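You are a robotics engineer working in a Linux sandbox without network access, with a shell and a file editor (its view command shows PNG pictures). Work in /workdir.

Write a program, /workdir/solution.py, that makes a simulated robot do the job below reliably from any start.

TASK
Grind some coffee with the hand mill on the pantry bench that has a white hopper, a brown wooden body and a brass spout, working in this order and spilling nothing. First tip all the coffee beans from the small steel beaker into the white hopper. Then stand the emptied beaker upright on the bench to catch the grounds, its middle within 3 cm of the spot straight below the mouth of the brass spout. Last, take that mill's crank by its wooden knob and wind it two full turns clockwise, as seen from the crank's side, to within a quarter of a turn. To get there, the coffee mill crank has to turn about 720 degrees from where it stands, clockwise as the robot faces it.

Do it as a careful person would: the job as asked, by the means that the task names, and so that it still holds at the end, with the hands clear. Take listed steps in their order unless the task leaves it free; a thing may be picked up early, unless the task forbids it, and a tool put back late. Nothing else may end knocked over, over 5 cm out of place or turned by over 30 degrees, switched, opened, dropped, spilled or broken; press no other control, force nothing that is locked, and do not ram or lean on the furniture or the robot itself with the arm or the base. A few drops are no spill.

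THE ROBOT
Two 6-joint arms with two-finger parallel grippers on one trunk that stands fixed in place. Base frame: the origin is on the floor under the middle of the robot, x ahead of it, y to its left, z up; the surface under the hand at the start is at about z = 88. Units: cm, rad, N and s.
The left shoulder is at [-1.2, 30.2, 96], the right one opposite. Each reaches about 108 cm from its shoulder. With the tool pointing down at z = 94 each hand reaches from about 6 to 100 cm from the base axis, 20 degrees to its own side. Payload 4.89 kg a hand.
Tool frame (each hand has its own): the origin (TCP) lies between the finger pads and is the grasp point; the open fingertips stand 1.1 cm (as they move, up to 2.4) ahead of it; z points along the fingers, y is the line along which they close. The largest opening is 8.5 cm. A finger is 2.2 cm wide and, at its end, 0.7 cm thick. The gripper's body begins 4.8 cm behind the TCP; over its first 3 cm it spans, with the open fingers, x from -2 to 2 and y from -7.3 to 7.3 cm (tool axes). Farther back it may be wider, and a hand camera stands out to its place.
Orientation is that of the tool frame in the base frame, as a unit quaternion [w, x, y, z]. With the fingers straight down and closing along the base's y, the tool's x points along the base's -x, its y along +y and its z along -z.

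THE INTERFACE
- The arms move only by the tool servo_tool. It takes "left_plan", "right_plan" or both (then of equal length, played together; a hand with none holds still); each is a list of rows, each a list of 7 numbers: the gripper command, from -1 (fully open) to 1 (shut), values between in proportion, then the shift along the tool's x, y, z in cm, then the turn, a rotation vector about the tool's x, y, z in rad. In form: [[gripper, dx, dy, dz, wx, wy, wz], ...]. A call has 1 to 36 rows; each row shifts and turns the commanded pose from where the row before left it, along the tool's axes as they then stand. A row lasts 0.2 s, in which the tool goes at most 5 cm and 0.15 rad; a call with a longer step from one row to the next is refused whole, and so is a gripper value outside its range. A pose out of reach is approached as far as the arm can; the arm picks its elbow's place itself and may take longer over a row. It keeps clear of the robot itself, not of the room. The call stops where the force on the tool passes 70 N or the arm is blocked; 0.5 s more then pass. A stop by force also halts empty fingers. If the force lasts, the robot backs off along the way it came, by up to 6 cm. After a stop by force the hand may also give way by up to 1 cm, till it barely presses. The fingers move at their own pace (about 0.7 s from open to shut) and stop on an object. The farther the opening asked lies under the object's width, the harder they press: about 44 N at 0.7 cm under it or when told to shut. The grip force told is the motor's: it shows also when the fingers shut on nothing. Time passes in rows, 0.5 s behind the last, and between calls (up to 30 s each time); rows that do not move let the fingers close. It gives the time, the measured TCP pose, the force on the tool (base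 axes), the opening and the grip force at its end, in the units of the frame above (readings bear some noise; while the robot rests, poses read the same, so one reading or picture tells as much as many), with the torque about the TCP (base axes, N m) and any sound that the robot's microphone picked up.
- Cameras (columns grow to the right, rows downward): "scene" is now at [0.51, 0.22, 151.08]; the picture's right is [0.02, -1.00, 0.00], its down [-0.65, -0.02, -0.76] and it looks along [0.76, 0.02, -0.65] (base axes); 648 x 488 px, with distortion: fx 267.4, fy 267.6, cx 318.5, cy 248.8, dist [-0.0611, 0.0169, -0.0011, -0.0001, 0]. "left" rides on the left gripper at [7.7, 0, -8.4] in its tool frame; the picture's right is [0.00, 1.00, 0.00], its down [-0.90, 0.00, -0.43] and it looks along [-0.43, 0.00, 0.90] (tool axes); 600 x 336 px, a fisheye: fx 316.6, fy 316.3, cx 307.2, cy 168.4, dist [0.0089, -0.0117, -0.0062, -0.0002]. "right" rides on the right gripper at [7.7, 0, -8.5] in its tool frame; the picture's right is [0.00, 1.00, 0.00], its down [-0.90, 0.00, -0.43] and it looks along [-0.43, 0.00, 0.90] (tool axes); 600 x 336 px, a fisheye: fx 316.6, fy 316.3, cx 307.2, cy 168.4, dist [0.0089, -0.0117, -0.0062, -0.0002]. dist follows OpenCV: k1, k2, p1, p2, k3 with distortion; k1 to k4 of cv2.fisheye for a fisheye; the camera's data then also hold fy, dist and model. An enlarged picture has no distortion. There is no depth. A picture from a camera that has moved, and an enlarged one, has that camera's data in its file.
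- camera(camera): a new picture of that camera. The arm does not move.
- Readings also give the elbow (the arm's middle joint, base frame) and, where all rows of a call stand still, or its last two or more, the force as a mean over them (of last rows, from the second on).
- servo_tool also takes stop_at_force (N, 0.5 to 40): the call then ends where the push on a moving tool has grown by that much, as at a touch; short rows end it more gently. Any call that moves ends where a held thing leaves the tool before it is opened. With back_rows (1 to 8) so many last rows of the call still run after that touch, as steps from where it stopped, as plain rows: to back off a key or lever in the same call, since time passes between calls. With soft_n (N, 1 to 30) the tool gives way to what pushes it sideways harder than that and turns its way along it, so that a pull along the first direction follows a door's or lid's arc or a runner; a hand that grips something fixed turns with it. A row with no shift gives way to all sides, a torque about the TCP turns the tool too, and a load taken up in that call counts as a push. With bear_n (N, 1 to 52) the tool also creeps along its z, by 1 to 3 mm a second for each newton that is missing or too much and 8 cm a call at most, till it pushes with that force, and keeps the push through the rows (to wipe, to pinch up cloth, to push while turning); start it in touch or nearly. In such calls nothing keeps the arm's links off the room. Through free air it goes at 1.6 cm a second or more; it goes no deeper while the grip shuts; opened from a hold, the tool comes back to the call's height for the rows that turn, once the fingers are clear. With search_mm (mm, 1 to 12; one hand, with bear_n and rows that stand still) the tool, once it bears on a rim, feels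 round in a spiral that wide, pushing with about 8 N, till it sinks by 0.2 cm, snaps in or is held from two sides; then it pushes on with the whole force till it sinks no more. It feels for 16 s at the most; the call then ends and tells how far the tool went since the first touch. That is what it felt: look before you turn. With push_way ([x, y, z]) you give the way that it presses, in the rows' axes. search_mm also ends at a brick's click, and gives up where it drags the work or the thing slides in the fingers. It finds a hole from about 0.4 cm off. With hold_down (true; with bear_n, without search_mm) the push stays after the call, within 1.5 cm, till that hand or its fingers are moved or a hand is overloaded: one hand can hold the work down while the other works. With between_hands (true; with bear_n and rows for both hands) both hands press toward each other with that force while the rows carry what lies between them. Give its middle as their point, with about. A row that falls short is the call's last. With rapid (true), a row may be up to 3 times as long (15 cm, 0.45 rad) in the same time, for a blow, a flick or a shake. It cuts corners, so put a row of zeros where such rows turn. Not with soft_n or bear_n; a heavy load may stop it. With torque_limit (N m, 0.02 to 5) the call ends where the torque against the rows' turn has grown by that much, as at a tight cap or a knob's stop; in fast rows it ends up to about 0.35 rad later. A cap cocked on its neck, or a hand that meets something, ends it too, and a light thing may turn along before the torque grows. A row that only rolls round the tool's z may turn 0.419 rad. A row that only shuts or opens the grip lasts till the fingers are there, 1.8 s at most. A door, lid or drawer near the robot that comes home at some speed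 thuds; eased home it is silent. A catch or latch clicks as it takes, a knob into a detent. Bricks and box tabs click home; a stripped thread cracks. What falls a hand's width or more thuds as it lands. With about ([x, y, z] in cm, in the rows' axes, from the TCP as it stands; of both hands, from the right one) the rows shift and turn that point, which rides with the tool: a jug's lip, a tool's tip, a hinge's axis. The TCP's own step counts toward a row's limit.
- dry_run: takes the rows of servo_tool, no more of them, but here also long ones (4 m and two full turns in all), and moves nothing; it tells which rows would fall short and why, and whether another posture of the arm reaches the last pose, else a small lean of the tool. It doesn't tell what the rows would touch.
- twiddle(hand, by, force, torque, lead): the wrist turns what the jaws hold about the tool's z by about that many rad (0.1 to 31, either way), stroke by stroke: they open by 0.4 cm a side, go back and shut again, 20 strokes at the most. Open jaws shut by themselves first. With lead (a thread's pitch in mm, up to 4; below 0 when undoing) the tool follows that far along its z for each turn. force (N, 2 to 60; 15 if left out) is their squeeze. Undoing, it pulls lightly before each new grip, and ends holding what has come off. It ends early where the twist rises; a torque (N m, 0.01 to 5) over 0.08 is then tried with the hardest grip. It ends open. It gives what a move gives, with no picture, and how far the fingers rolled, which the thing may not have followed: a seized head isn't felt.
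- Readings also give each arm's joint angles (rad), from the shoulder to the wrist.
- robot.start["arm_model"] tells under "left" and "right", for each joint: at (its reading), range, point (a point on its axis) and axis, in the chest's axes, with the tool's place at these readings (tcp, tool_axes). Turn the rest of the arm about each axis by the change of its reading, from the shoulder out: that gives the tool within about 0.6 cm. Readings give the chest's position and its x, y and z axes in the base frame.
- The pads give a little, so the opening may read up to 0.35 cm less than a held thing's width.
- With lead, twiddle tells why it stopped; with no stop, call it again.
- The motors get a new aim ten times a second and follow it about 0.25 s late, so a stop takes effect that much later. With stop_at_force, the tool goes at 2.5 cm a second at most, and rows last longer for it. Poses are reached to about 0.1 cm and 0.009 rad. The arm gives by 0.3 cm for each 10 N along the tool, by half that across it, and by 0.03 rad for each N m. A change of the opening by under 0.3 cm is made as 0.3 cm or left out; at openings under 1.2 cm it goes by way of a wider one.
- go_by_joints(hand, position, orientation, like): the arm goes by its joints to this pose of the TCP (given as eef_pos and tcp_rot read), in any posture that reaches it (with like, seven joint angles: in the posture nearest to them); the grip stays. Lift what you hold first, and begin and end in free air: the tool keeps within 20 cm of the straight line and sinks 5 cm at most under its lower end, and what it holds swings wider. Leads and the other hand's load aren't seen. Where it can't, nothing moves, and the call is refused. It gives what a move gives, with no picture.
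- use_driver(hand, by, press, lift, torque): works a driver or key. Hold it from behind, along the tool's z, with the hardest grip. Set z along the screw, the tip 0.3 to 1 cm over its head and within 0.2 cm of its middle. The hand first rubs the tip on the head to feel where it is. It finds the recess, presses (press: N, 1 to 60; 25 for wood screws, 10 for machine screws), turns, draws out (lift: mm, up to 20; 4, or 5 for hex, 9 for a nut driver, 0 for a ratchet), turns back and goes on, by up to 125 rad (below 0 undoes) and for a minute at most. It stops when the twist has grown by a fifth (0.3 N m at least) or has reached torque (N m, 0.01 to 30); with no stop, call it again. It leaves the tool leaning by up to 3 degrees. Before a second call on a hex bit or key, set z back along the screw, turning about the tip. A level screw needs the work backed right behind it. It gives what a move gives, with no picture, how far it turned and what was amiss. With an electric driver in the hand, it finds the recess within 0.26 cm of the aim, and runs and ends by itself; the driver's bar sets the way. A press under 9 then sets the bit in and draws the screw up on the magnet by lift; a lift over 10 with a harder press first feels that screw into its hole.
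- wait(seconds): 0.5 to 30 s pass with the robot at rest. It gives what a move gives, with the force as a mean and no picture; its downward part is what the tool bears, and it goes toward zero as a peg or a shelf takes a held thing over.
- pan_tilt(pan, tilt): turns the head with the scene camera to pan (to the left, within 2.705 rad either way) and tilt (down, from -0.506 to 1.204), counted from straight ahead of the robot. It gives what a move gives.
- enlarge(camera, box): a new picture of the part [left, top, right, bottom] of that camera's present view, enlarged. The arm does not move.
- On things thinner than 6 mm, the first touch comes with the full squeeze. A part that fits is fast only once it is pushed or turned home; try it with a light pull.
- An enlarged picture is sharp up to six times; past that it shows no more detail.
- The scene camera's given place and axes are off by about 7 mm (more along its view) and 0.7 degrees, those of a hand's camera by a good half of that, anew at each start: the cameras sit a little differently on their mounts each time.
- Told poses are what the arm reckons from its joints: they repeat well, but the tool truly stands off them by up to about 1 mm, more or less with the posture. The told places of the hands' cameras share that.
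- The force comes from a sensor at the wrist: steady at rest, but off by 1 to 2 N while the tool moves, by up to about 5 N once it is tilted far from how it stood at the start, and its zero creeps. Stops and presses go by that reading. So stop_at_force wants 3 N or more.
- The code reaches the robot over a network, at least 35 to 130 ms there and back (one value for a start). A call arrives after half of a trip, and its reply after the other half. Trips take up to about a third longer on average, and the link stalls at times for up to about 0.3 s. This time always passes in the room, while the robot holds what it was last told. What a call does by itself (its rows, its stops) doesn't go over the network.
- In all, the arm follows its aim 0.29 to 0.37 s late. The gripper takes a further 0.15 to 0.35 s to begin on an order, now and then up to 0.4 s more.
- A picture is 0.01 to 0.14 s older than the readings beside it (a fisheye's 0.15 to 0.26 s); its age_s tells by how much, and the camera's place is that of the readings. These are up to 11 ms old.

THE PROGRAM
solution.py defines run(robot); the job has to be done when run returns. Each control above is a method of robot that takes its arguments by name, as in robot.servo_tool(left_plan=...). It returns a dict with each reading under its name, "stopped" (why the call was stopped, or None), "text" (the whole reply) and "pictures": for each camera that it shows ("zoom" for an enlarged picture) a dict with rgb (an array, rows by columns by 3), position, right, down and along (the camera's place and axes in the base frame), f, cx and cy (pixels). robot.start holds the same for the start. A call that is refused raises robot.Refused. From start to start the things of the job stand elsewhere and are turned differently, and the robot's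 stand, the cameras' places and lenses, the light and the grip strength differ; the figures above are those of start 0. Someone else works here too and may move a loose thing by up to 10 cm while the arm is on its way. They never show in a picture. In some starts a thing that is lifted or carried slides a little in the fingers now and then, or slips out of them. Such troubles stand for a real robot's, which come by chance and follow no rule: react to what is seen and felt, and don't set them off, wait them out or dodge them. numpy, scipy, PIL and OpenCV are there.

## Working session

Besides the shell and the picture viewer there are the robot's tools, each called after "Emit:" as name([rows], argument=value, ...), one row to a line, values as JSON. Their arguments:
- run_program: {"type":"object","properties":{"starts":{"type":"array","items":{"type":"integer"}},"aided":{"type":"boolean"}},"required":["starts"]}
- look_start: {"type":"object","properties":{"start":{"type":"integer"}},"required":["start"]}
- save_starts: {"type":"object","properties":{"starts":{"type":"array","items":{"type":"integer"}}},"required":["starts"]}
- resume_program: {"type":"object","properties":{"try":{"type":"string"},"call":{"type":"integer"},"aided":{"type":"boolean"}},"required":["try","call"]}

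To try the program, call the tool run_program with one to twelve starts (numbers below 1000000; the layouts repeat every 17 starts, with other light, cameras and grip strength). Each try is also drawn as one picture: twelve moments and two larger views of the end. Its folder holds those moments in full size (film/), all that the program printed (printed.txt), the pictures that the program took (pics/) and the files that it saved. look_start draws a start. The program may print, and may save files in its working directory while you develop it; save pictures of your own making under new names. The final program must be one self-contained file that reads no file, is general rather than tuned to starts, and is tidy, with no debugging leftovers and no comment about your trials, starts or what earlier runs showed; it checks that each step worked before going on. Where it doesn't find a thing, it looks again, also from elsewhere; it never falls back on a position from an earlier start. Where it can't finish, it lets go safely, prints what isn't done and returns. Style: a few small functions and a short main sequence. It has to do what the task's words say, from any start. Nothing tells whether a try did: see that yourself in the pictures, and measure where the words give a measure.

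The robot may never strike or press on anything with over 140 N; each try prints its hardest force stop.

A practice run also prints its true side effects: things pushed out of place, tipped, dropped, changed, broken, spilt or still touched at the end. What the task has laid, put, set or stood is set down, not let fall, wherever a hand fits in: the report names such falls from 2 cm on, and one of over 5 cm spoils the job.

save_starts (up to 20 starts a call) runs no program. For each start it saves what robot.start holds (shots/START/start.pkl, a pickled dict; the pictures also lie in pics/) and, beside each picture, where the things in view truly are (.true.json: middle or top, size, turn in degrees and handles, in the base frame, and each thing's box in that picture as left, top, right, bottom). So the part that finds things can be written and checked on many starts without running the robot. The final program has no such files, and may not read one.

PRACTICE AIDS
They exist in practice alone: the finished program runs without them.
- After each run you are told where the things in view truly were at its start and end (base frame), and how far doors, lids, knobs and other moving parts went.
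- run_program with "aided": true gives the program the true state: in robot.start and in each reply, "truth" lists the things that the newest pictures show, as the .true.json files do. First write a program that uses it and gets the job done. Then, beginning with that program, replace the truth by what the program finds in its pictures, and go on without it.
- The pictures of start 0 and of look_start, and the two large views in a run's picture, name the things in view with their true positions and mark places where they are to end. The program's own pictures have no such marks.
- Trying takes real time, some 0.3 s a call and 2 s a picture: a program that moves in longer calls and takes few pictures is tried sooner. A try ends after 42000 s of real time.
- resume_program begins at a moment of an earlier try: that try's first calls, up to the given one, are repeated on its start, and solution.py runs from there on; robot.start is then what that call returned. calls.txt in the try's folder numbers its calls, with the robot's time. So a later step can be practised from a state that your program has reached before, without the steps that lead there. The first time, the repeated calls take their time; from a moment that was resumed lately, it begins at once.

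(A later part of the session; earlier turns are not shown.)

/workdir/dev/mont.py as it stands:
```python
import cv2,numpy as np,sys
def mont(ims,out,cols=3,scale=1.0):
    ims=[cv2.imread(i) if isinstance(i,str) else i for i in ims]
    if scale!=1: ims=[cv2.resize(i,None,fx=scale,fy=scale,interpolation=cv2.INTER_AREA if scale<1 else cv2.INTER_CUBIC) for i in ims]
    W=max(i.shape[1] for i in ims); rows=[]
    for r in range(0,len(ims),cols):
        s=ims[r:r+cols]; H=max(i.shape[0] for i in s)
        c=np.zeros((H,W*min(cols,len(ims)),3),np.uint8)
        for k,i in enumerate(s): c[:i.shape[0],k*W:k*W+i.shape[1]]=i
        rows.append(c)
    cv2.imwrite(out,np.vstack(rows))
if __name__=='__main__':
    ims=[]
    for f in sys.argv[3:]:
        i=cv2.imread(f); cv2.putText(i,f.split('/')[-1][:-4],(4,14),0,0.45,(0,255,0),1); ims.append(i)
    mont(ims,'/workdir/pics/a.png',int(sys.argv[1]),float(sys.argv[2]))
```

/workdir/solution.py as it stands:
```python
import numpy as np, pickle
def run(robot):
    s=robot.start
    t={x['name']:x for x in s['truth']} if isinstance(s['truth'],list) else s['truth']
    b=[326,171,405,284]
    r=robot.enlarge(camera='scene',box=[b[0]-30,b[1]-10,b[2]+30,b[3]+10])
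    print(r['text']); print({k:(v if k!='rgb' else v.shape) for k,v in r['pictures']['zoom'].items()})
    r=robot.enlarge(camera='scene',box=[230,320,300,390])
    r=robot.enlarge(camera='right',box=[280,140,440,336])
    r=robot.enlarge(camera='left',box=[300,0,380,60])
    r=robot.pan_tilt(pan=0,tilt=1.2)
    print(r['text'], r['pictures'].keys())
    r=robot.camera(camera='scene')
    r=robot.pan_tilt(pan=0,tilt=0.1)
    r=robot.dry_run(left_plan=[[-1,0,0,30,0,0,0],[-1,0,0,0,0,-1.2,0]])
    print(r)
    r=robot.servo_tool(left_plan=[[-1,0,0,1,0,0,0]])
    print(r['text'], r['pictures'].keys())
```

View /workdir/pics/a.png

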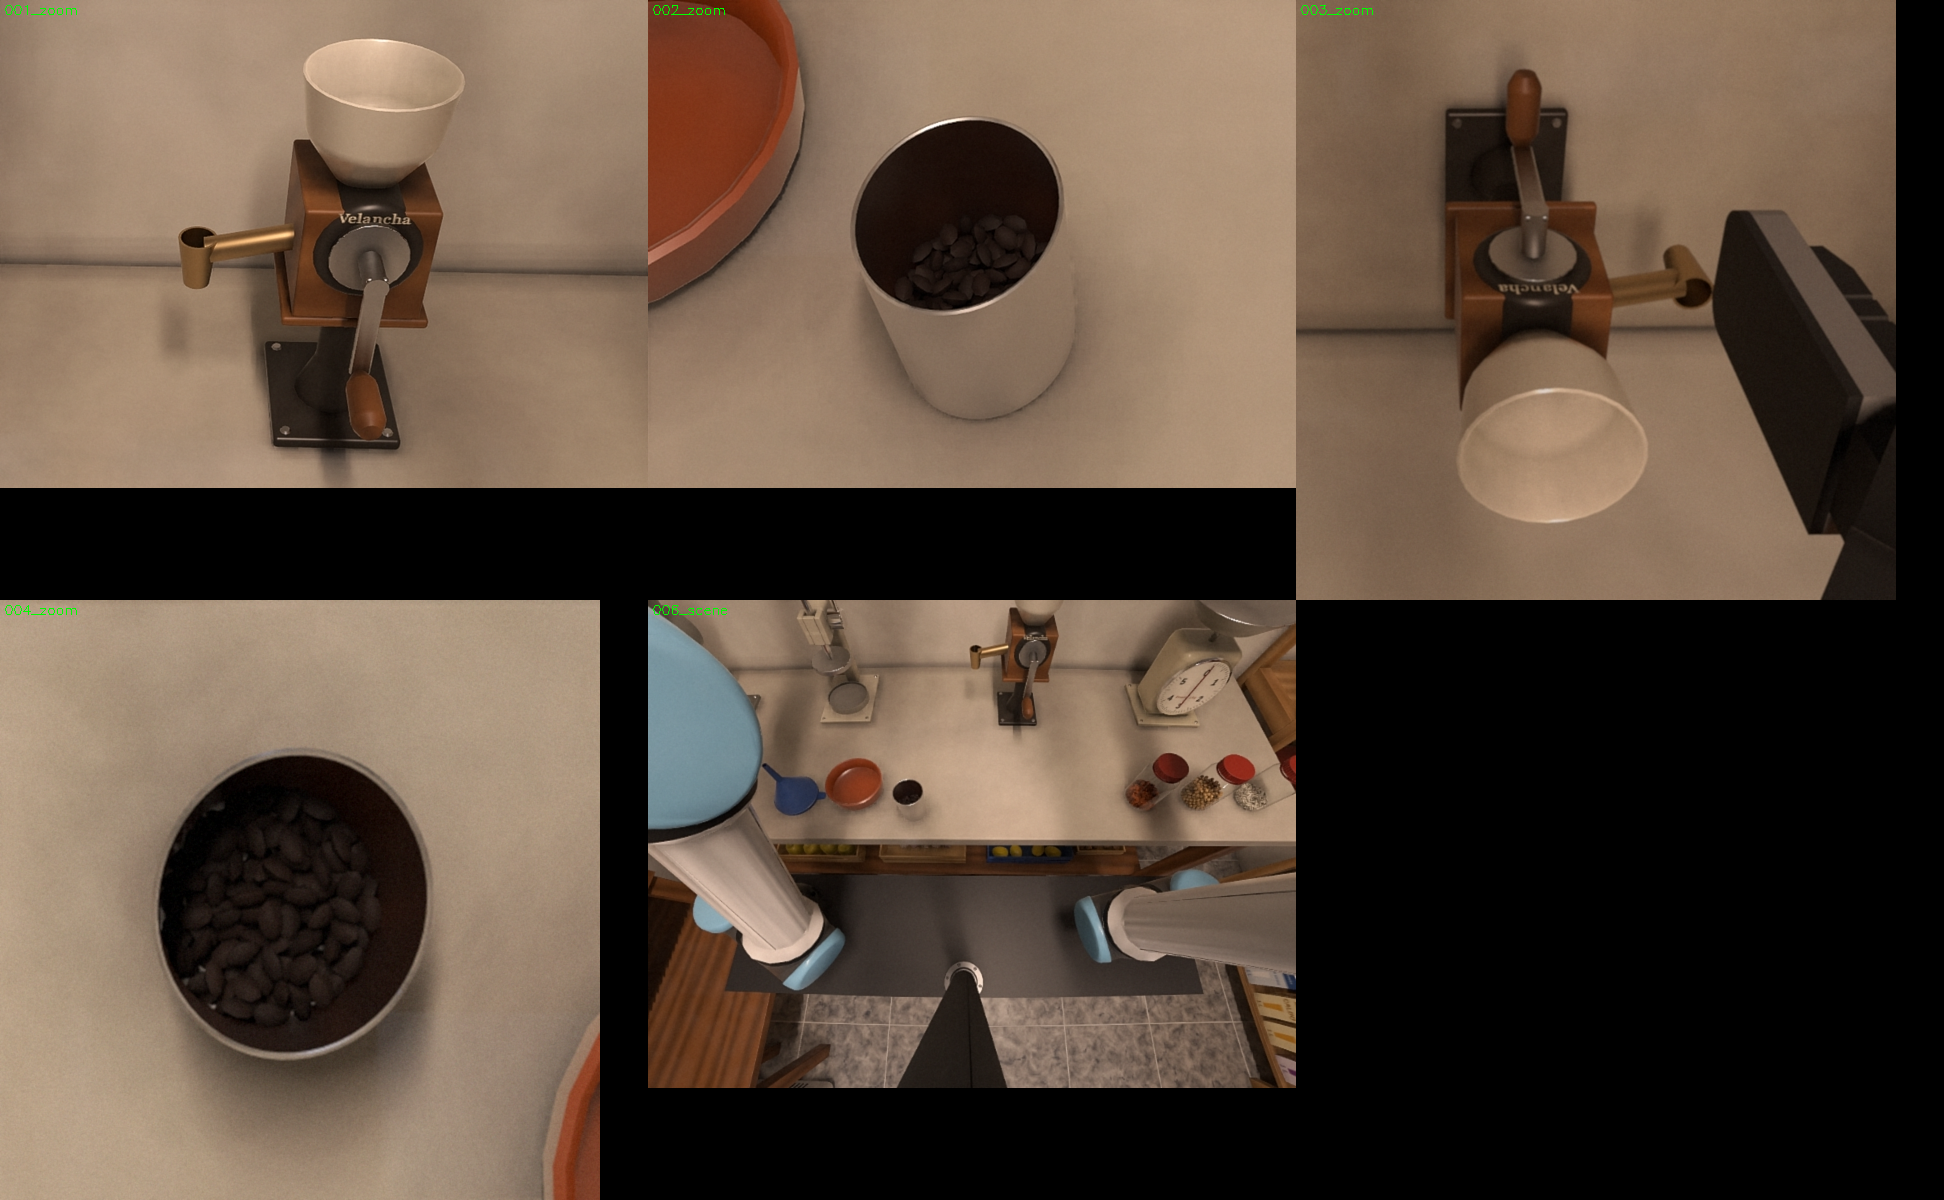

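```bash
cd /workdir; cat > dev/cam.py <<'EOF'
import numpy as np, cv2, json
def load(path):
    p=json.load(open(path[:-4]+'.json'))
    for k in ('position','right','down','along','dist'):
        if k in p: p[k]=np.array(p[k],float)
    p['rgb']=cv2.imread(path)[:,:,::-1].copy()
    return p
def K(p): return np.array([[p['f'],0,p['cx']],[0,p.get('fy',p['f']),p['cy']],[0,0,1.]])
def rays(p,uv):
    uv=np.asarray(uv,float).reshape(-1,1,2)
    if p.get('model')=='fisheye': n=cv2.fisheye.undistortPoints(uv,K(p),np.array(p['dist']))
    else: n=cv2.undistortPoints(uv,K(p),np.array(p.get('dist',np.zeros(5))))
    n=n.reshape(-1,2)
    return n[:,:1]*p['right']+n[:,1:]*p['down']+p['along']
def hit(p,uv,axis,val):
    d=rays(p,uv); t=(val-p['position'][axis])/d[:,axis]
    return p['position']+d*t[:,None]
def proj(p,X):
    X=np.asarray(X,float).reshape(-1,3)-p['position']
    c=np.stack([X@p['right'],X@p['down'],X@p['along']],1).reshape(-1,1,3)
    z=np.zeros(3)
    if p.get('model')=='fisheye': return cv2.fisheye.projectPoints(c,z,z,K(p),np.array(p['dist']))[0].reshape(-1,2)
    return cv2.projectPoints(c,z,z,K(p),np.array(p.get('dist',np.zeros(5))))[0].reshape(-1,2)
EOF
cd dev; python3 -c "
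from cam import *
np.set_printoptions(precision=1,suppress=True)
p=load('../runs/003_start0/pics/001_zoom.png')
print('rim',hit(p,[[304,68],[464,82],[380,39],[390,110]],2,120))
print('spout',hit(p,[[197,240],[197,282],[179,238],[214,238],[293,235]],0,65))
print('base',hit(p,[[265,343],[272,443],[400,443]],2,88.6))
print('body',hit(p,[[306,211],[442,212],[284,322],[428,322]],0,60.5))
print('knob',hit(p,[[362,375],[372,432]],2,99.5))
print('wall',hit(p,[[100,266]],2,88))
p=load('../runs/003_start0/pics/003_zoom.png')
print('rim',hit(p,[[162,460],[352,450],[258,390],[258,521]],2,120))
print('knob',hit(p,[[228,72],[228,143],[211,105],[245,105]],2,99.5))
p=load('../runs/003_start0/pics/006_scene.png')
print('front edge',hit(p,[[320,240]],2,88),'wall',hit(p,[[280,68]],2,88))
print('dish',hit(p,[[206,180],[178,183],[234,175]],2,91.5),'funnel',hit(p,[[148,196]],2,88),'jar',hit(p,[[492,195],[553,195]],2,89),hit(p,[[522,166]],2,102))
print('press',hit(p,[[173,120],[222,122],[230,76]],2,88.5),'scale',hit(p,[[488,124],[552,125]],2,88.5))
print('mast',hit(p,[[316,377],[297,377]],2,80), 'plate',hit(p,[[316,276],[316,396]],2,79.7))
"
```

```text
rim [[ 66.   -9.3 120. ]
 [ 64.  -20.4 120. ]
 [ 71.1 -15.6 120. ]
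 [ 59.7 -14.5 120. ]]
spout [[ 65.   -2.  105.4]
 [ 65.   -2.2 101.1]
 [ 65.   -0.6 105.6]
 [ 65.   -3.4 105.6]
 [ 65.   -9.8 106. ]]
base [[ 71.5  -9.3  88.6]
 [ 58.3  -9.   88.6]
 [ 58.6 -20.2  88.6]]
body [[ 60.5  -9.8 111.3]
 [ 60.5 -19.8 111.4]
 [ 60.5  -9.2 100.6]
 [ 60.5 -20.7 100.8]]
knob [[ 55.5 -14.9  99.5]
 [ 49.5 -14.8  99.5]]
wall [[84.4  7.7 88. ]]
rim [[ 64.6 -20.3 120. ]
 [ 63.8  -9.5 120. ]
 [ 59.2 -15.2 120. ]
 [ 69.9 -14.4 120. ]]
knob [[ 49.6 -15.1  99.5]
 [ 55.5 -14.8  99.5]
 [ 52.3 -16.2  99.5]
 [ 52.3 -13.7  99.5]]
front edge [[22.7 -0.3 88. ]] wall [[85.3 12.9 88. ]]
dish [[37.7 28.4 91.5]
 [36.9 35.5 91.5]
 [39.1 21.5 91.5]] funnel [[35.4 45.2 88. ]] jar [[ 35.1 -45.3  89. ]
 [ 35.3 -62.2  89. ]] [[ 34.1 -43.8 102. ]]
press [[61.7 43.8 88.5]
 [60.5 28.6 88.5]
 [80.9 29.  88.5]] scale [[ 60.4 -50.9  88.5]
 [ 60.6 -71.1  88.5]]
mast [[-8.1  0.6 80. ]
 [-8.1  5.  80. ]] plate [[ 16.1   0.7  79.7]
 [-12.1   0.6  79.7]]
```

```bash
cd /workdir/dev; cat > kin.py <<'EOF'
import numpy as np, pickle
from scipy.spatial.transform import Rotation as Rot
UP=np.array([0,0,1.])
SIDE={'left':1,'right':-1}
def tool(yaw,pitch):
    z=np.array([np.cos(yaw)*np.cos(pitch),np.sin(yaw)*np.cos(pitch),-np.sin(pitch)])
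    y=np.array([np.sin(yaw),-np.cos(yaw),0])
    return np.stack([np.cross(y,z),y,z],1)
def ik(hand,p,R,flip=True):
    s=SIDE[hand]; base=np.array([6,42.*s,96]); W=p-24.2*R[:,2]; v=W-base
    rho=np.hypot(*v[:2])
    if rho<13.5: return None
    az=np.arctan2(v[1],v[0])+s*np.arcsin(13.4/rho)
    d=np.array([np.cos(az),np.sin(az),0]); j=np.cross(UP,d); inner=-s*j
    d5=np.cross(R[:,2],j); d5/=np.linalg.norm(d5)   # forward for tool down
    if flip: d5=-d5
    W1=W-10*d5; r=(W1-base)@d; h=W1[2]-96; L=np.hypot(r,h)
    c=(L*L-42.5**2-39.2**2)/(2*42.5*39.2)
    if abs(c)>1: return None
    q4=np.arccos(c); q2=np.arctan2(r,h)-np.arctan2(39.2*np.sin(q4),42.5+39.2*np.cos(q4))
    q5=q2+q4-np.arctan2(-d5[2],d5@d)
    q5=(q5+1.3)%(2*np.pi)-1.3
    q6=np.arccos(R[:,2]@inner)*(-1 if flip else 1)
    q7=-s*np.arctan2(np.cross(-d5,R[:,0])@R[:,2],-d5@R[:,0])
    E=base+42.5*(np.sin(q2)*d+np.cos(q2)*UP)
    W1f=W1-12.7*inner
    caps={'base':(base-10*UP,base+2*UP,6),'sh':(base+3.8*inner,base+15.8*inner,6),'upper':(base+13.8*inner,E+13.8*inner,5),
      'elbow':(E+2.7*inner,E+14.7*inner,5.8),'fore':(E+.7*inner,W1f,3.8),'w1':(W1f-2*inner,W1,4),'w2':(W1-d5,W+d5,4),
      'w3':(W-2*R[:,2],W+14*R[:,2],4),'cam':(p+R@[7.7,0,-9],p+R@[5,0,-11],2.5),'link':(p+R@[0,-5.3,-6.3],p+R@[0,5.3,-6.3],2.2)}
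    return np.array([-s*az,q2,0,q4,q5,q6,q7]),caps
RANGE=np.array([[-2.96706, 2.96706], [-1.65806, 1.95477], [-1, 1], [0.03491, 2.86234], [-1.15192, 4.76475], [-2.96706, 2.96706], [-3.05433, 3.05433]])
def segd(a,b,c,d):
    t=np.linspace(0,1,25)[:,None]; P=a+(b-a)*t; u=d-c
    k=np.clip((P-c)@u/max(u@u,1e-9),0,1)[:,None]
    return np.linalg.norm(P-c-k*u,axis=1).min()
def selfclear(caps):
    out=[]
    mast=(np.array([-8,0,80.]),np.array([-6,0,155.]),4)
    for a in ('w1','w2','w3','cam','link'):
        for b in ('base','sh','upper')+(('fore',) if a in('cam','link','w3') else ()):
            out.append((segd(*caps[a][:2],*caps[b][:2])-caps[a][2]-caps[b][2],a+'-'+b))
    for a in caps: out.append((segd(*caps[a][:2],*mast[:2])-caps[a][2]-4,a+'-mast'))
    return min(out)
def room(m):
    o=np.array([m[0],m[1],88.]); A=lambda *v:o+np.array(v,float)
    return {'hop':(A(0,0,27),A(0,0,28),6),'body':(A(0,0,5),A(0,0,20),7),'knob':(A(-14.3,0,11.5),A(-9,0,11.5),1.3),'arm':(A(-8,0,11.5),A(-8,0,20),1.5),
     'spout':(A(0,12.7,14),A(0,12.7,16.5),1.4),'dish':(A(-28,40,0),A(-28,47,0),4.5),'funnel':(A(-29,60,0),A(-29,60,11),2),'jar':(A(-30,-30,0),A(-30,-62,0),5),'jar2':(A(-30,-30,10),A(-30,-62,10),5),
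     'press':(A(6,50,0),A(6,50,50),5),'scale':(A(3,-46,0),A(3,-46,20),13)}
def roomclear(caps,m):
    out=[]
    for a,(p,q,r) in caps.items():
        if a in('base','sh'): continue
        for b,(c,d,r2) in room(m).items(): out.append((segd(p,q,c,d)-r-r2,a+'-'+b))
        if a!='upper': out.append((min(p[2],q[2])-r-88,a+'-bench'))
        out.append((m[0]+19.5-max(p[0],q[0])-r,a+'-wall'))
    return min(out)
def fk(model,q):
    R=np.eye(3); t=np.zeros(3)
    for a,pt,ax,qq in zip(model['at'],model['point'],model['axis'],q):
        r=Rot.from_rotvec(np.array(ax)*(qq-a)).as_matrix(); t=t+R@(np.array(pt)-r@pt); R=R@r
    return R@model['tcp']+t+[0,0,96],R@np.array(model['tool_axes']).T
if __name__=='__main__':
    np.set_printoptions(precision=2,suppress=True,linewidth=200)
    d=pickle.load(open('../shots/0/start.pkl','rb'))
    for h in SIDE:
        for fl in (True,False):
            R=tool(.3,.3)@Rot.from_rotvec([0,0,.4]).as_matrix()
            q,c=ik(h,np.array([50,3,100.]),R,fl); p,R2=fk(d['arm_model'][h],q); print(h,fl,q,p,np.abs(R-R2).max())
    for h in SIDE:
        print(h)
        for x in range(24,72,6):
            row=''
            for y in range(42,-30,-6):
                ok=[]
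                for yaw in range(-100,101,10):
                    good=True
                    for back in (0,8):
                        R=tool(np.radians(yaw),np.radians(15))
                        r=ik(h,np.array([x,y,93.5])-back*R[:,2],R)
                        if r is None or (r[0]<RANGE[:,0]+.05).any() or (r[0]>RANGE[:,1]-.05).any() or abs(np.sin(r[0][5]))<.4 or selfclear(r[1])[0]<3 or min(r[1]['w1'][0][2],r[1]['w1'][1][2])<100: good=False
                    if good: ok.append(yaw)
                row+=(f'{ok[0]:4d}:{ok[-1]:<4d}' if ok else '    -    ')+'|'
            print(x,row)
EOF
python3 kin.py
```

```text
left True [ 0.86  0.5   0.    1.55 -0.17 -2.64  0.19] [50.01  2.99 99.99] 0.00018208227353788686
left False [ 0.86  0.54  0.    2.04  3.49  2.64 -2.95] [ 50.01   2.99 100.  ] 0.00010414185115947827
right True [ 0.74  0.28  0.    1.84  0.21 -1.99  0.54] [50.    3.01 99.99] 0.00011837726891794631
right False [ 0.74  0.52  0.    2.16  3.92  1.99 -2.6 ] [ 50.01   3.01 100.  ] 0.00010177710748976443
left
24     -    |    -    |    -    |    -    |    -    |    -    | -30:-30 | -40:-40 | -80:-40 | -90:-50 |-100:-50 |-100:-60 |
30     -    |    -    |    -    |    -    |    -    | -20:-20 | -30:-30 | -40:-30 | -80:-30 | -90:-40 | -90:-40 |-100:-30 |
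36     -    |    -    |    -    |    -    | -10:-10 | -20:-10 | -30:-20 | -60:-20 | -80:-20 | -80:-30 | -90:-30 |-100:-30 |
42     -    |    -    |    -    |    -    | -10:0   | -20:-10 | -50:-10 | -70:-20 | -70:-20 | -80:-20 | -90:-20 | -90:-30 |
48   30:30  |  20:20  |  10:10  |   0:10  | -10:0   | -50:0   | -60:-10 | -70:-10 | -70:-10 | -80:-20 | -90:-20 | -90:-20 |
54   20:30  |  10:20  | -20:20  | -30:10  | -40:10  | -50:0   | -60:0   | -70:-10 | -70:-10 | -80:-10 | -80:-20 | -90:-20 |
60  -10:30  | -20:30  | -30:20  | -40:20  | -40:10  | -50:10  | -60:0   | -70:0   | -70:-10 | -80:-10 | -80:-10 | -90:-10 |
66  -20:30  | -30:30  | -30:20  | -40:20  | -50:10  | -50:10  | -60:0   | -70:0   | -70:0   | -80:-10 | -80:-10 | -90:-10 |
right
24   70:100 |  50:100 |  50:100 |  60:100 |  50:100 |  50:90  |  40:80  |  40:40  |  30:30  |    -    |    -    |    -    |
30   60:100 |  50:100 |  40:100 |  30:100 |  40:90  |  40:90  |  30:80  |  30:40  |  30:30  |  20:20  |    -    |    -    |
36   50:100 |  40:100 |  30:100 |  30:100 |  30:90  |  30:80  |  20:80  |  20:60  |  20:30  |  10:20  |  10:10  |    -    |
42   40:100 |  30:100 |  30:100 |  30:90  |  20:90  |  20:80  |  20:70  |  20:70  |  10:50  |  10:20  |   0:10  |    -    |
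48   30:100 |  20:100 |  20:100 |  20:90  |  20:90  |  20:80  |  10:70  |  10:70  |  10:60  |   0:50  |   0:10  | -10:0   |
54   30:90  |  20:100 |  20:90  |  20:90  |  20:80  |  10:80  |  10:70  |  10:70  |   0:60  |   0:50  | -10:40  | -10:30  |
60   40:70  |  20:90  |  20:90  |  10:90  |  10:80  |  10:80  |  10:70  |   0:70  |   0:60  | -10:50  | -10:40  | -20:40  |
66     -    |  30:70  |  10:80  |  10:90  |  10:80  |  10:80  |   0:70  |   0:70  |   0:60  | -10:50  | -10:50  | -20:40  |
```

```bash
cd /workdir/dev; cat > an1.py <<'EOF'
from kin import *
import json
np.set_printoptions(precision=2,suppress=True,linewidth=200)
for h in SIDE:
  for pitch in (15,25):
    print(h,pitch,'place')
    for m in [(60,-10),(65,-15),(70,0),(75,0),(80,0),(80,-10)]:
        row=''
        for yaw in (range(-60,1,10) if h=='left' else range(-30,31,10)):
            R=tool(np.radians(yaw),np.radians(pitch)); r=ik(h,np.array([m[0],m[1]+12.7,93.5]),R)
            if r is None: row+=f'{yaw}:-- '; continue
            r[1].pop('link'); w3=r[1].pop('w3'); 
            c=roomclear(r[1],m); row+=f'{yaw}:{c[0]:.1f} {c[1]} {r[0][5]:.1f}| '
        print(m,row)
for pitch in (25,35,45):
    h='left'
    print(h,pitch)
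    for x in range(24,60,6):
        row=''
        for y in range(42,-30,-6):
            ok=[]
            for yaw in range(-140,101,10):
                good=True
                for back in (0,7):
                    R=tool(np.radians(yaw),np.radians(pitch))
                    r=ik(h,np.array([x,y,93.5])-back*R[:,2],R)
                    if r is None or (r[0]<RANGE[:,0]+.05).any() or (r[0]>RANGE[:,1]-.05).any() or abs(np.sin(r[0][5]))<.25 or selfclear(r[1])[0]<2 or min(r[1]['w1'][0][2],r[1]['w1'][1][2])<100: good=False
                if good: ok.append(yaw)
            row+=(f'{ok[0]:4d}:{ok[-1]:<4d}' if ok else '    -    ')+'|'
        print(x,row)
EOF
python3 an1.py
```

```text
left 15 place
(60, -10) -60:2.8 cam-spout -0.7| -50:2.8 cam-spout -0.9| -40:2.8 cam-spout -1.2| -30:2.8 cam-spout -1.4| -20:2.8 cam-spout -1.7| -10:2.8 cam-spout -1.9| 0:2.8 cam-spout -2.2| 
(65, -15) -60:2.5 w1-press -0.8| -50:2.8 cam-spout -1.0| -40:2.8 cam-spout -1.2| -30:2.8 cam-spout -1.5| -20:2.8 cam-spout -1.7| -10:2.8 cam-spout -2.0| 0:2.8 cam-spout -2.2| 
(70, 0) -60:2.8 cam-spout -0.5| -50:2.8 cam-spout -0.7| -40:2.8 cam-spout -0.9| -30:2.8 cam-spout -1.2| -20:2.8 cam-spout -1.4| -10:2.8 cam-spout -1.7| 0:2.8 cam-spout -1.9| 
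(75, 0) -60:2.8 cam-spout -0.5| -50:2.8 cam-spout -0.7| -40:2.8 cam-spout -0.9| -30:2.8 cam-spout -1.1| -20:2.8 cam-spout -1.4| -10:2.8 cam-spout -1.6| 0:2.8 cam-spout -1.9| 
(80, 0) -60:2.8 cam-spout -0.5| -50:2.8 cam-spout -0.7| -40:2.8 cam-spout -0.9| -30:2.8 cam-spout -1.1| -20:2.8 cam-spout -1.4| -10:2.8 cam-spout -1.6| 0:2.8 cam-spout -1.9| 
(80, -10) -60:2.8 cam-spout -0.7| -50:2.8 cam-spout -0.9| -40:2.8 cam-spout -1.1| -30:2.8 cam-spout -1.3| -20:2.8 cam-spout -1.5| -10:2.8 cam-spout -1.8| 0:2.8 cam-spout -2.0| 
left 25 place
(60, -10) -60:1.0 w1-press -0.8| -50:1.0 cam-spout -1.0| -40:1.0 cam-spout -1.2| -30:1.0 cam-spout -1.4| -20:1.0 cam-spout -1.7| -10:1.0 cam-spout -1.9| 0:1.0 cam-spout -2.1| 
(65, -15) -60:0.7 w1-press -0.9| -50:1.0 cam-spout -1.1| -40:1.0 cam-spout -1.3| -30:1.0 cam-spout -1.5| -20:1.0 cam-spout -1.7| -10:1.0 cam-spout -1.9| 0:1.0 cam-spout -2.1| 
(70, 0) -60:1.0 cam-spout -0.6| -50:1.0 cam-spout -0.8| -40:1.0 cam-spout -1.0| -30:1.0 cam-spout -1.2| -20:1.0 cam-spout -1.4| -10:1.0 cam-spout -1.7| 0:1.0 cam-spout -1.9| 
(75, 0) -60:1.0 cam-spout -0.6| -50:1.0 cam-spout -0.8| -40:1.0 cam-spout -1.0| -30:1.0 cam-spout -1.2| -20:1.0 cam-spout -1.4| -10:1.0 cam-spout -1.6| 0:1.0 cam-spout -1.9| 
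(80, 0) -60:1.0 cam-spout -0.6| -50:1.0 cam-spout -0.8| -40:1.0 cam-spout -1.0| -30:1.0 cam-spout -1.2| -20:1.0 cam-spout -1.4| -10:1.0 cam-spout -1.6| 0:1.0 cam-spout -1.8| 
(80, -10) -60:1.0 cam-spout -0.8| -50:1.0 cam-spout -0.9| -40:1.0 cam-spout -1.1| -30:1.0 cam-spout -1.3| -20:1.0 cam-spout -1.5| -10:1.0 cam-spout -1.8| 0:1.0 cam-spout -2.0| 
right 15 place
(60, -10) -30:2.8 cam-spout -2.8| -20:2.8 cam-spout -2.7| -10:2.4 w1-body -2.5| 0:-0.4 w1-arm -2.3| 10:-1.3 w1-arm -2.0| 20:1.2 w1-arm -1.8| 30:0.7 w2-knob -1.5| 
(65, -15) -30:2.7 w1-spout -2.7| -20:2.8 cam-spout -2.6| -10:2.4 w1-body -2.4| 0:-0.2 w1-arm -2.1| 10:0.8 w1-arm -1.9| 20:2.7 cam-body -1.6| 30:0.6 w2-knob -1.4| 
(70, 0) -30:-- -20:2.8 cam-spout -2.7| -10:2.4 w1-body -2.5| 0:-0.3 w1-arm -2.3| 10:-1.7 w1-arm -2.1| 20:0.6 w1-arm -1.8| 30:0.7 w2-knob -1.6| 
(75, 0) -30:-- -20:-- -10:2.3 w1-body -2.4| 0:-0.5 w1-arm -2.2| 10:-1.0 w1-arm -2.0| 20:1.1 w1-arm -1.8| 30:0.7 w2-knob -1.6| 
(80, 0) -30:-- -20:-- -10:2.3 w1-body -2.4| 0:-0.4 w1-arm -2.2| 10:-0.4 w1-arm -2.0| 20:1.6 w1-arm -1.8| 30:0.7 w2-knob -1.5| 
(80, -10) -30:-- -20:2.8 cam-spout -2.5| -10:2.1 w1-arm -2.3| 0:0.3 w1-arm -2.1| 10:1.5 w1-arm -1.9| 20:2.7 cam-body -1.6| 30:0.6 w2-knob -1.4| 
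right 25 place
(60, -10) -30:1.0 cam-spout -2.6| -20:1.0 cam-spout -2.5| -10:1.0 cam-spout -2.4| 0:-0.4 w1-body -2.2| 10:-0.8 w1-body -2.0| 20:0.3 w1-body -1.8| 30:1.0 w2-knob -1.5| 
(65, -15) -30:1.0 cam-spout -2.6| -20:1.0 cam-spout -2.4| -10:1.0 cam-spout -2.3| 0:0.2 w1-arm -2.1| 10:0.2 w1-arm -1.9| 20:1.0 cam-spout -1.6| 30:1.0 w2-knob -1.4| 
(70, 0) -30:-- -20:-- -10:1.0 cam-spout -2.4| 0:-0.4 w1-body -2.2| 10:-1.1 w1-body -2.0| 20:-0.3 w1-body -1.8| 30:0.9 w1-arm -1.6| 
(75, 0) -30:-- -20:-- -10:1.0 cam-spout -2.3| 0:-0.3 w1-body -2.2| 10:-0.7 w1-arm -2.0| 20:0.3 w1-body -1.8| 30:0.9 w2-knob -1.6| 
(80, 0) -30:-- -20:-- -10:-- 0:-0.1 w1-body -2.1| 10:-0.5 w1-arm -1.9| 20:0.7 w1-arm -1.7| 30:1.0 w2-knob -1.5| 
(80, -10) -30:-- -20:1.0 cam-spout -2.4| -10:1.0 cam-spout -2.2| 0:0.2 w1-arm -2.0| 10:0.6 w1-arm -1.8| 20:1.0 cam-spout -1.6| 30:1.0 w2-knob -1.4| 
left 25
24   60:60  |  40:40  |  30:30  |    -    |    -    | -30:-30 |-100:-30 |-110:-30 |-110:-40 |-120:-40 |-120:-50 |-120:-30 |
30   70:70  |  50:50  |  40:40  |    -    | -10:-10 | -30:-20 | -90:-20 |-100:-20 |-110:-30 |-110:-30 |-120:-30 |-120:-30 |
36     -    |    -    |  10:10  |   0:0   | -10:0   | -80:-10 | -90:-10 |-100:-20 |-100:-20 |-110:-20 |-110:-20 |-110:-20 |
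42   30:30  |  20:20  |  10:20  | -60:10  | -70:0   | -80:0   | -90:-10 |-100:-10 |-100:-10 |-100:-20 |-110:-20 |-130:-20 |
48  -30:40  | -40:30  | -50:20  | -60:10  | -70:10  | -80:0   | -90:0   | -90:-10 |-100:-10 |-100:-10 |-100:-10 |-110:-20 |
54  -40:40  | -50:30  | -60:20  | -60:20  | -70:10  | -80:10  | -80:0   | -90:0   | -90:0   |-120:-10 |-120:-10 |-100:-10 |
left 35
24   60:70  |  40:50  |  10:40  |  20:30  | -20:0   | -40:-20 |-100:-20 |-110:-30 |-120:-30 |-120:-40 |-120:-20 |-120:-30 |
30   50:70  |  50:60  |  10:50  | -10:40  | -20:30  | -80:20  |-100:20  |-100:10  |-110:-20 |-110:-20 |-120:-20 |-120:-20 |
36   30:80  |  20:60  |  10:50  | -10:40  | -70:40  | -80:30  | -90:20  |-100:-10 |-110:-10 |-110:-10 |-140:-10 |-140:-20 |
42   20:80  |  10:70  | -40:60  | -60:50  | -70:40  |-140:30  |-140:0   |-140:0   |-140:-10 |-140:-10 |-140:-10 |-130:-10 |
48 -100:70  |-110:70  | -60:60  |-120:50  |-130:40  |-140:10  |-140:10  |-140:0   |-140:0   |-140:0   |-130:-10 |-100:-10 |
54 -100:70  |-110:60  |-120:30  |-120:30  |-130:20  |-140:20  |-140:10  |-140:10  |-140:0   |-130:0   |-120:0   |-100:0   |
left 45
24   60:70  |  30:50  |  10:40  | -10:30  | -20:30  | -50:100 |-100:100 |-110:100 |-120:-30 |-120:0   |-120:-10 |-120:-30 |
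30   40:80  |  20:60  |  10:50  | -10:40  | -30:30  | -80:100 |-100:20  |-110:10  |-110:10  |-110:0   |-110:-10 |-110:-20 |
36   30:80  |  20:70  |   0:60  | -20:50  | -70:40  | -90:30  | -90:20  |-100:20  |-110:10  |-110:0   |-110:0   |-140:-10 |
42 -130:80  |-140:70  |-140:60  | -60:50  | -80:40  | -80:30  | -90:30  |-100:20  |-100:10  |-140:10  |-140:0   |-130:-10 |
48 -140:80  |-140:70  |-140:60  |-140:50  |-140:40  |-140:40  |-140:30  |-140:20  |-140:10  |-140:10  |-130:0   | -90:-10 |
54 -140:70  |-140:70  |-140:60  |-140:50  |-140:40  |-140:40  |-140:30  |-140:20  |-130:10  | -90:10  | -90:0   | -90:-10 |
```

```bash
cd /workdir; cat > dev/base.py <<'EOF'
import numpy as np, cv2
from scipy.spatial.transform import Rotation as Rot
np.set_printoptions(precision=2,suppress=True,linewidth=200)
UP=np.array([0,0,1.]); SIDE={'left':1,'right':-1}
rad=np.radians
def tool(yaw,pitch):
    z=np.array([np.cos(yaw)*np.cos(pitch),np.sin(yaw)*np.cos(pitch),-np.sin(pitch)])
    y=np.array([np.sin(yaw),-np.cos(yaw),0])
    return np.stack([np.cross(y,z),y,z],1)
def like(hand,p,R):
    s=SIDE[hand]; base=np.array([6,42.*s,96]); W=p-24.2*R[:,2]; v=W-base
    az=np.arctan2(v[1],v[0])+s*np.arcsin(13.4/np.hypot(*v[:2]))
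    d=np.array([np.cos(az),np.sin(az),0]); j=np.cross(UP,d); inner=-s*j
    d5=-np.cross(R[:,2],j); d5/=np.linalg.norm(d5)
    W1=W-10*d5; r=(W1-base)@d; h=W1[2]-96; L=np.hypot(r,h)
    q4=np.arccos((L*L-42.5**2-39.2**2)/(2*42.5*39.2)); q2=np.arctan2(r,h)-np.arctan2(39.2*np.sin(q4),42.5+39.2*np.cos(q4))
    q5=(q2+q4-np.arctan2(-d5[2],d5@d)+1.3)%(2*np.pi)-1.3
    return [float(x) for x in(-s*az,q2,0,q4,q5,-np.arccos(R[:,2]@inner),-s*np.arctan2(np.cross(-d5,R[:,0])@R[:,2],-d5@R[:,0]))]
class Bot:
    def __init__(s,robot):
        s.r=robot; s.st=dict(robot.start); s.g={h:(-1 if s.st[h+'_opening']>8.2 else 1) for h in SIDE}
    def call(s,name,**k):
        r=getattr(s.r,name)(**k); s.st.update(r)
        if r.get('stopped'): print('STOPPED',name,r['stopped'])
        return r
    def pose(s,h): return np.array(s.st[h+'_eef_pos']),Rot.from_quat(s.st[h+'_tcp_rot'],scalar_first=True).as_matrix()
    def play(s,h,poses,**k):
        for i in range(0,len(poses),36):
            p,R=s.pose(h); rows=[]
            for p2,R2 in poses[i:i+36]:
                rows.append([s.g[h],*map(float,R.T@(p2-p)),*map(float,Rot.from_matrix(R.T@R2).as_rotvec())]); p,R=p2,R2
            r=s.call('servo_tool',**{h+'_plan':rows},**k)
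            if r['stopped']: break
        return r
    def move(s,h,p2,R2=None,v=3.,**k):
        p,R=s.pose(h); R2=R if R2 is None else R2; p2=np.array(p2,float)
        w=Rot.from_matrix(R.T@R2).as_rotvec()
        n=int(np.ceil(1.57*max(np.linalg.norm(p2-p)/v,np.linalg.norm(w)/.13,.5)))
        u=(1-np.cos(np.pi*np.arange(1,n+1)/n))/2
        return s.play(h,[(p+(p2-p)*t,R@Rot.from_rotvec(w*t).as_matrix()) for t in u],**k)
    def grip(s,h,g):
        s.g[h]=g; return s.call('servo_tool',**{h+'_plan':[[g,0,0,0,0,0,0]]})
    def joints(s,h,p,R):
        p=np.array(p,float)
        return s.call('go_by_joints',hand=h,position=p.tolist(),orientation=Rot.from_matrix(R).as_quat(scalar_first=True).tolist(),like=like(h,p,R))
    def show(s,h,tag=''):
        st=s.st; print(tag,'t',st['clock'],st[h+'_eef_pos'],'F',st[h+'_ft_force'],'M',st[h+'_moment'],'open',st[h+'_opening'],st[h+'_grip_force'],'q',st[h+'_joint angles'])
    def zoom(s,cam,X,half):
        p=s.call('camera',camera=cam)['pictures'][cam]; u=proj(p,X)[0]; H,W=p['rgb'].shape[:2]
        r=half*p['f']/np.linalg.norm(np.array(X)-p['position'])
        box=[max(0,u[0]-r),max(0,u[1]-r),min(W,u[0]+r),min(H,u[1]+r)]
        return s.call('enlarge',camera=cam,box=[int(b) for b in box])['pictures']['zoom']
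    def truth(s): return {t['name']:t for t in s.st.get('truth',[])}
def K(p): return np.array([[p['f'],0,p['cx']],[0,p.get('fy',p['f']),p['cy']],[0,0,1.]])
def proj(p,X):
    X=np.asarray(X,float).reshape(-1,3)-p['position']
    c=np.stack([X@p['right'],X@p['down'],X@p['along']],1).reshape(-1,1,3); z=np.zeros(3)
    if p.get('model')=='fisheye': return cv2.fisheye.projectPoints(c,z,z,K(p),np.array(p['dist']))[0].reshape(-1,2)
    return cv2.projectPoints(c,z,z,K(p),np.array(p.get('dist',np.zeros(5))))[0].reshape(-1,2)
EOF
cat dev/base.py > solution.py; cat >> solution.py <<'EOF'
def run(robot):
    B=Bot(robot); T=B.truth(); b=np.array(T['beaker of coffee beans']['centre']); m=np.array(T['coffee mill crank']['pivot'])+[5.7,0,-20]
    B.move('right',[32,-42,140]); B.show('right')
    R=tool(rad(-35),rad(20))
    r=B.joints('left',[50,12,128],R); print(r['text']); B.show('left','flipped')
    B.call('camera',camera='left'); B.call('camera',camera='scene')
    r=B.joints('right',[48,-25,128],tool(rad(20),rad(20))); B.show('right','flipped')
    B.call('camera',camera='right'); B.call('camera',camera='scene')
    B.move('right',[50,-10,128],tool(rad(60),rad(0))); B.call('camera',camera='right')
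    B.move('right',[45,-30,128],tool(rad(20),rad(20)))
    g=np.array([b[0],b[1],94.])
    B.move('left',g-9*R[:,2]+10*UP); B.show('left'); B.call('camera',camera='left')
    B.move('left',g-9*R[:,2]); B.show('left'); B.call('camera',camera='left')
    B.move('left',g,v=1.5); B.show('left'); B.call('camera',camera='left')
    B.grip('left',1); B.show('left','gripped'); B.call('camera',camera='left'); B.zoom('scene',g,12)
    B.move('left',g+5*UP,v=1.5); B.show('left','lifted'); B.call('camera',camera='left'); print(B.truth())
EOF
```

```text
(no output)
```

Emit:
run_program(starts=[3], aided=true)

```text
start 3: the program ran to its end; ended at 29 s after 22 calls; force stops 0; side effects: bean cup is still touched; picture: runs/004_start3/film.png
truly, at the start (base frame, cm): beaker of coffee beans middle [56.2, 7.1, 92.3], turned -138.0 degrees; coffee mill middle [80.0, -5.8, 104.0], turned -90.0 degrees; coffee mill spout top [80.0, 2.7, 88.0], turned -90.0 degrees; coffee mill crank middle [69.3, -10.0, 102.2], turned to 0.0 degrees (shut 0.0, open 360.0)
truly, at the end (base frame, cm): beaker of coffee beans middle [56.2, 7.1, 97.3], turned -138.0 degrees; coffee mill middle [80.0, -5.8, 104.0], turned -90.0 degrees; coffee mill spout top [80.0, 2.7, 88.0], turned -90.0 degrees; coffee mill crank middle [69.3, -10.0, 102.2], turned to 0.0 degrees (shut 0.0, open 360.0); small clay dish middle [56.3, 30.0, 89.8], turned 90.0 degrees; lid middle [50.0, -40.0, 100.4], turned -90.0 degrees; screw jar of lentils middle [50.0, -40.0, 94.4], turned -90.0 degrees; lid middle [50.0, -55.0, 100.4], turned -90.0 degrees; funnel middle [54.3, 45.0, 94.2], turned -90.0 degrees; burger press ram middle [83.0, 40.0, 104.5], slid to 0.0 (shut 0.0, open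 8.5); screw jar of chickpeas middle [50.0, -55.0, 94.4], turned -90.0 degrees
truly, parts that move: coffee mill crank turns from 0 (shut) to 360 (open) degrees: 0 at the start, 0 to 0 on the way, 0 at the end; burger press lever turns from 0 (shut) to 100 (open) degrees: 0 at the start, 0 to 0 on the way, 0 at the end; burger press ram slides from 0 (shut) to 85 (open) mm: 0 at the start, 0 to 0 on the way, 0 at the end
129, -0.173, 0.0, 1.546, -0.585, -1.115, -0.176]
flipped t 11.1 [48.01, -24.98, 127.97] F [-0.2, -1.3, 1.4] M [0.11, 0.19, 0.11] open 8.5 0.0 q [-0.211, -0.379, 0.0, 1.691, -0.663, -1.051, -0.213]
 t 19.9 [49.19, 11.99, 107.09] F [-3.4, 1.5, 0.6] M [-0.05, -0.01, 0.08] open 8.5 0.1 q [0.136, -0.15, 0.0, 2.072, -0.038, -1.121, -0.175]
 t 21.9 [49.33, 12.01, 97.13] F [-3.1, 1.5, 0.8] M [-0.04, 0.01, 0.05] open 8.5 0.2 q [0.133, -0.012, 0.0, 2.239, 0.269, -1.119, -0.175]
 t 24.7 [56.2, 7.1, 93.93] F [-2.9, 1.5, 0.7] M [-0.04, 0.02, 0.04] open 8.5 0.1 q [0.246, 0.239, 0.0, 2.049, 0.347, -1.223, -0.129]
gripped t 27.0 [56.19, 7.09, 93.93] F [-3.4, 2.1, 0.7] M [-0.12, 0.02, -0.01] open 6.44 43.7 q [0.25, 0.239, 0.0, 2.049, 0.347, -1.23, -0.124]
lifted t 29.1 [56.19, 7.13, 99.02] F [-4.4, 2.0, -0.7] M [-0.13, -0.12, 0.1] open 6.44 43.6 q [0.248, 0.159, 0.0, 1.99, 0.208, -1.23, -0.126]
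{'beaker of coffee beans': {'name': 'beaker of coffee beans', 'centre': [56.2, 7.1, 97.3], 'size': [6.8, 6.6, 8.5], 'yaw': -138.0, 'tilt': 0, 'foot_top_z': [93.1, 101.6]}, 'coffee mill': {'name': 'coffee mill', 'centre': [80.0, -5.8, 104.0], 'size': [19.9, 13.0, 32.0], 'yaw': -90.0, 'tilt': 0, 'foot_top_z': [88.0, 120.0]}, 'coffee mill spout': {'name': 'coffee mill spout', 'top': [80.0, 2.7, 88.0], 'size': [11.0, 12.0], 'yaw': -90.0}, 'coffee mill crank': {'name': 'coffee mill crank', 'centre': [69.3, -10.0, 102.2], 'handles': [[67.5, -10.0, 99.5]], 'moves': 'turns', 'axis': [1.0, 0.0, 0.0], 'pivot': [74.3, -10.0, 108.0], 'now': 0.0, 'shut_open': [0.0, 360.0]}, 'small clay dish': {'name': 'small clay dish', 'centre': [56.3, 30.0, 89.8], 'size': [14.2, 13.5, 3.7], 'yaw': 90.0, 'tilt': 0, 'foot_top_z': [88.0, 91.7]}, 'lid': {'name': 'lid', 'centre': [50.0, -55.0, 100.4], 'size': [6.8, 6.8, 1.5], 'yaw': -90.0, 'tilt': 0, 'foot_top_z': [99.6, 101.1]}, 'screw jar of lentils': {'name': 'screw jar of lentils', 'centre': [50.0, -40.0, 94.4], 'size': [8.0, 8.0, 12.8], 'yaw': -90.0, 'tilt': 0, 'foot_top_z': [88.0, 100.8]}, 'funnel': {'name': 'funnel', 'centre': [54.3, 45.0, 94.2], 'size': [13.5, 11.5, 12.5], 'yaw': -90.0, 'tilt': 0, 'foot_top_z': [88.0, 100.5]}, 'burger press ram': {'name': 'burger press ram', 'centre': [83.0, 40.0, 104.5], 'moves': 'slides', 'axis': [0.0, 0.0, -1.0], 'now': 0.0, 'shut_open': [0.0, 8.5]}, 'screw jar of chickpeas': {'name': 'screw jar of chickpeas', 'centre': [50.0, -55.0, 94.4], 'size': [8.0, 8.0, 12.8], 'yaw': -90.0, 'tilt': 0, 'foot_top_z': [88.0, 100.8]}}
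```

```bash
cd /workdir; head -30 runs/004_start3/printed.txt | cut -c1-250; cat runs/004_start3/calls.txt | tr '\n' ';'; python3 dev/mont.py 3 1 $(ls runs/004_start3/pics/*.png | tail -n +4)
```

```text
 t 3.1 [31.97, -41.96, 140.04] F [-0.4, -0.1, -0.2] M [0.03, -0.06, -0.02] open 8.5 0.1 q [-0.541, -0.356, 0.0, 1.117, 0.761, 1.571, -0.541]
clock: 7.1
left_eef_pos: [49.98, 12.0, 128.01]
left_tcp_rot: [0.176, 0.78, -0.248, 0.547]
left_ft_force: [-3.4, 1.0, 1.1]
left_moment: [0.0, 0.05, 0.12]
left_opening: 8.5
left_grip_force: 0.2
left_joint angles: [0.129, -0.173, 0.0, 1.546, -0.585, -1.115, -0.176]
left_elbow: [-1.32, 42.19, 137.9]
right_eef_pos: [32.0, -41.98, 140.02]
right_tcp_rot: [0.0, 0.0, 1.0, 0.0]
right_ft_force: [-0.3, -0.6, -0.1]
right_moment: [0.1, -0.06, -0.01]
right_opening: 8.5
right_grip_force: 0.0
right_joint angles: [-0.541, -0.356, 0.0, 1.117, 0.761, 1.571, -0.541]
right_elbow: [-6.3, -33.79, 135.78]
chest position: [0.0, -0.02, 96.01]
chest axes: [[1.0, 0.0, 0.0], [0.0, 1.0, 0.0], [0.0, 0.0, 1.0]]
head pan, tilt: [0.002, 0.588]
flipped t 7.1 [49.98, 12.0, 128.01] F [-3.4, 1.0, 1.1] M [0.0, 0.05, 0.12] open 8.5 0.2 q [0.129, -0.173, 0.0, 1.546, -0.585, -1.115, -0.176]
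flipped t 11.1 [48.01, -24.98, 127.97] F [-0.2, -1.3, 1.4] M [0.11, 0.19, 0.11] open 8.5 0.0 q [-0.211, -0.379, 0.0, 1.691, -0.663, -1.051, -0.213]
 t 19.9 [49.19, 11.99, 107.09] F [-3.4, 1.5, 0.6] M [-0.05, -0.01, 0.08] open 8.5 0.1 q [0.136, -0.15, 0.0, 2.072, -0.038, -1.121, -0.175]
 t 21.9 [49.33, 12.01, 97.13] F [-3.1, 1.5, 0.8] M [-0.04, 0.01, 0.05] open 8.5 0.2 q [0.133, -0.012, 0.0, 2.239, 0.269, -1.119, -0.175]
 t 24.7 [56.2, 7.1, 93.93] F [-2.9, 1.5, 0.7] M [-0.04, 0.02, 0.04] open 8.5 0.1 q [0.246, 0.239, 0.0, 2.049, 0.347, -1.223, -0.129]
gripped t 27.0 [56.19, 7.09, 93.93] F [-3.4, 2.1, 0.7] M [-0.12, 0.02, -0.01] open 6.44 43.7 q [0.25, 0.239, 0.0, 2.049, 0.347, -1.23, -0.124]
lifted t 29.1 [56.19, 7.13, 99.02] F [-4.4, 2.0, -0.7] M [-0.13, -0.12, 0.1] open 6.44 43.6 q [0.248, 0.159, 0.0, 1.99, 0.208, -1.23, -0.126]
{'beaker of coffee beans': {'name': 'beaker of coffee beans', 'centre': [56.2, 7.1, 97.3], 'size': [6.8, 6.6, 8.5], 'yaw': -138.0, 'tilt': 0, 'foot_top_z': [93.1, 101.6]}, 'coffee mill': {'name': 'coffee mill', 'centre': [80.0, -5.8, 104.0], 'size': 
1 3.1 s servo_tool;2 7.1 s go_by_joints;3 7.2 s camera;4 7.2 s camera;5 11.1 s go_by_joints;6 11.1 s camera;7 11.2 s camera;8 13.9 s servo_tool;9 14.0 s camera;10 16.9 s servo_tool;11 19.9 s servo_tool;12 19.9 s camera;13 21.9 s servo_tool;14 21.9 s camera;15 24.7 s servo_tool;16 24.8 s camera;17 27.0 s servo_tool;18 27.1 s camera;19 27.1 s camera;20 27.2 s enlarge;21 29.1 s servo_tool;22 29.2 s camera;
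```

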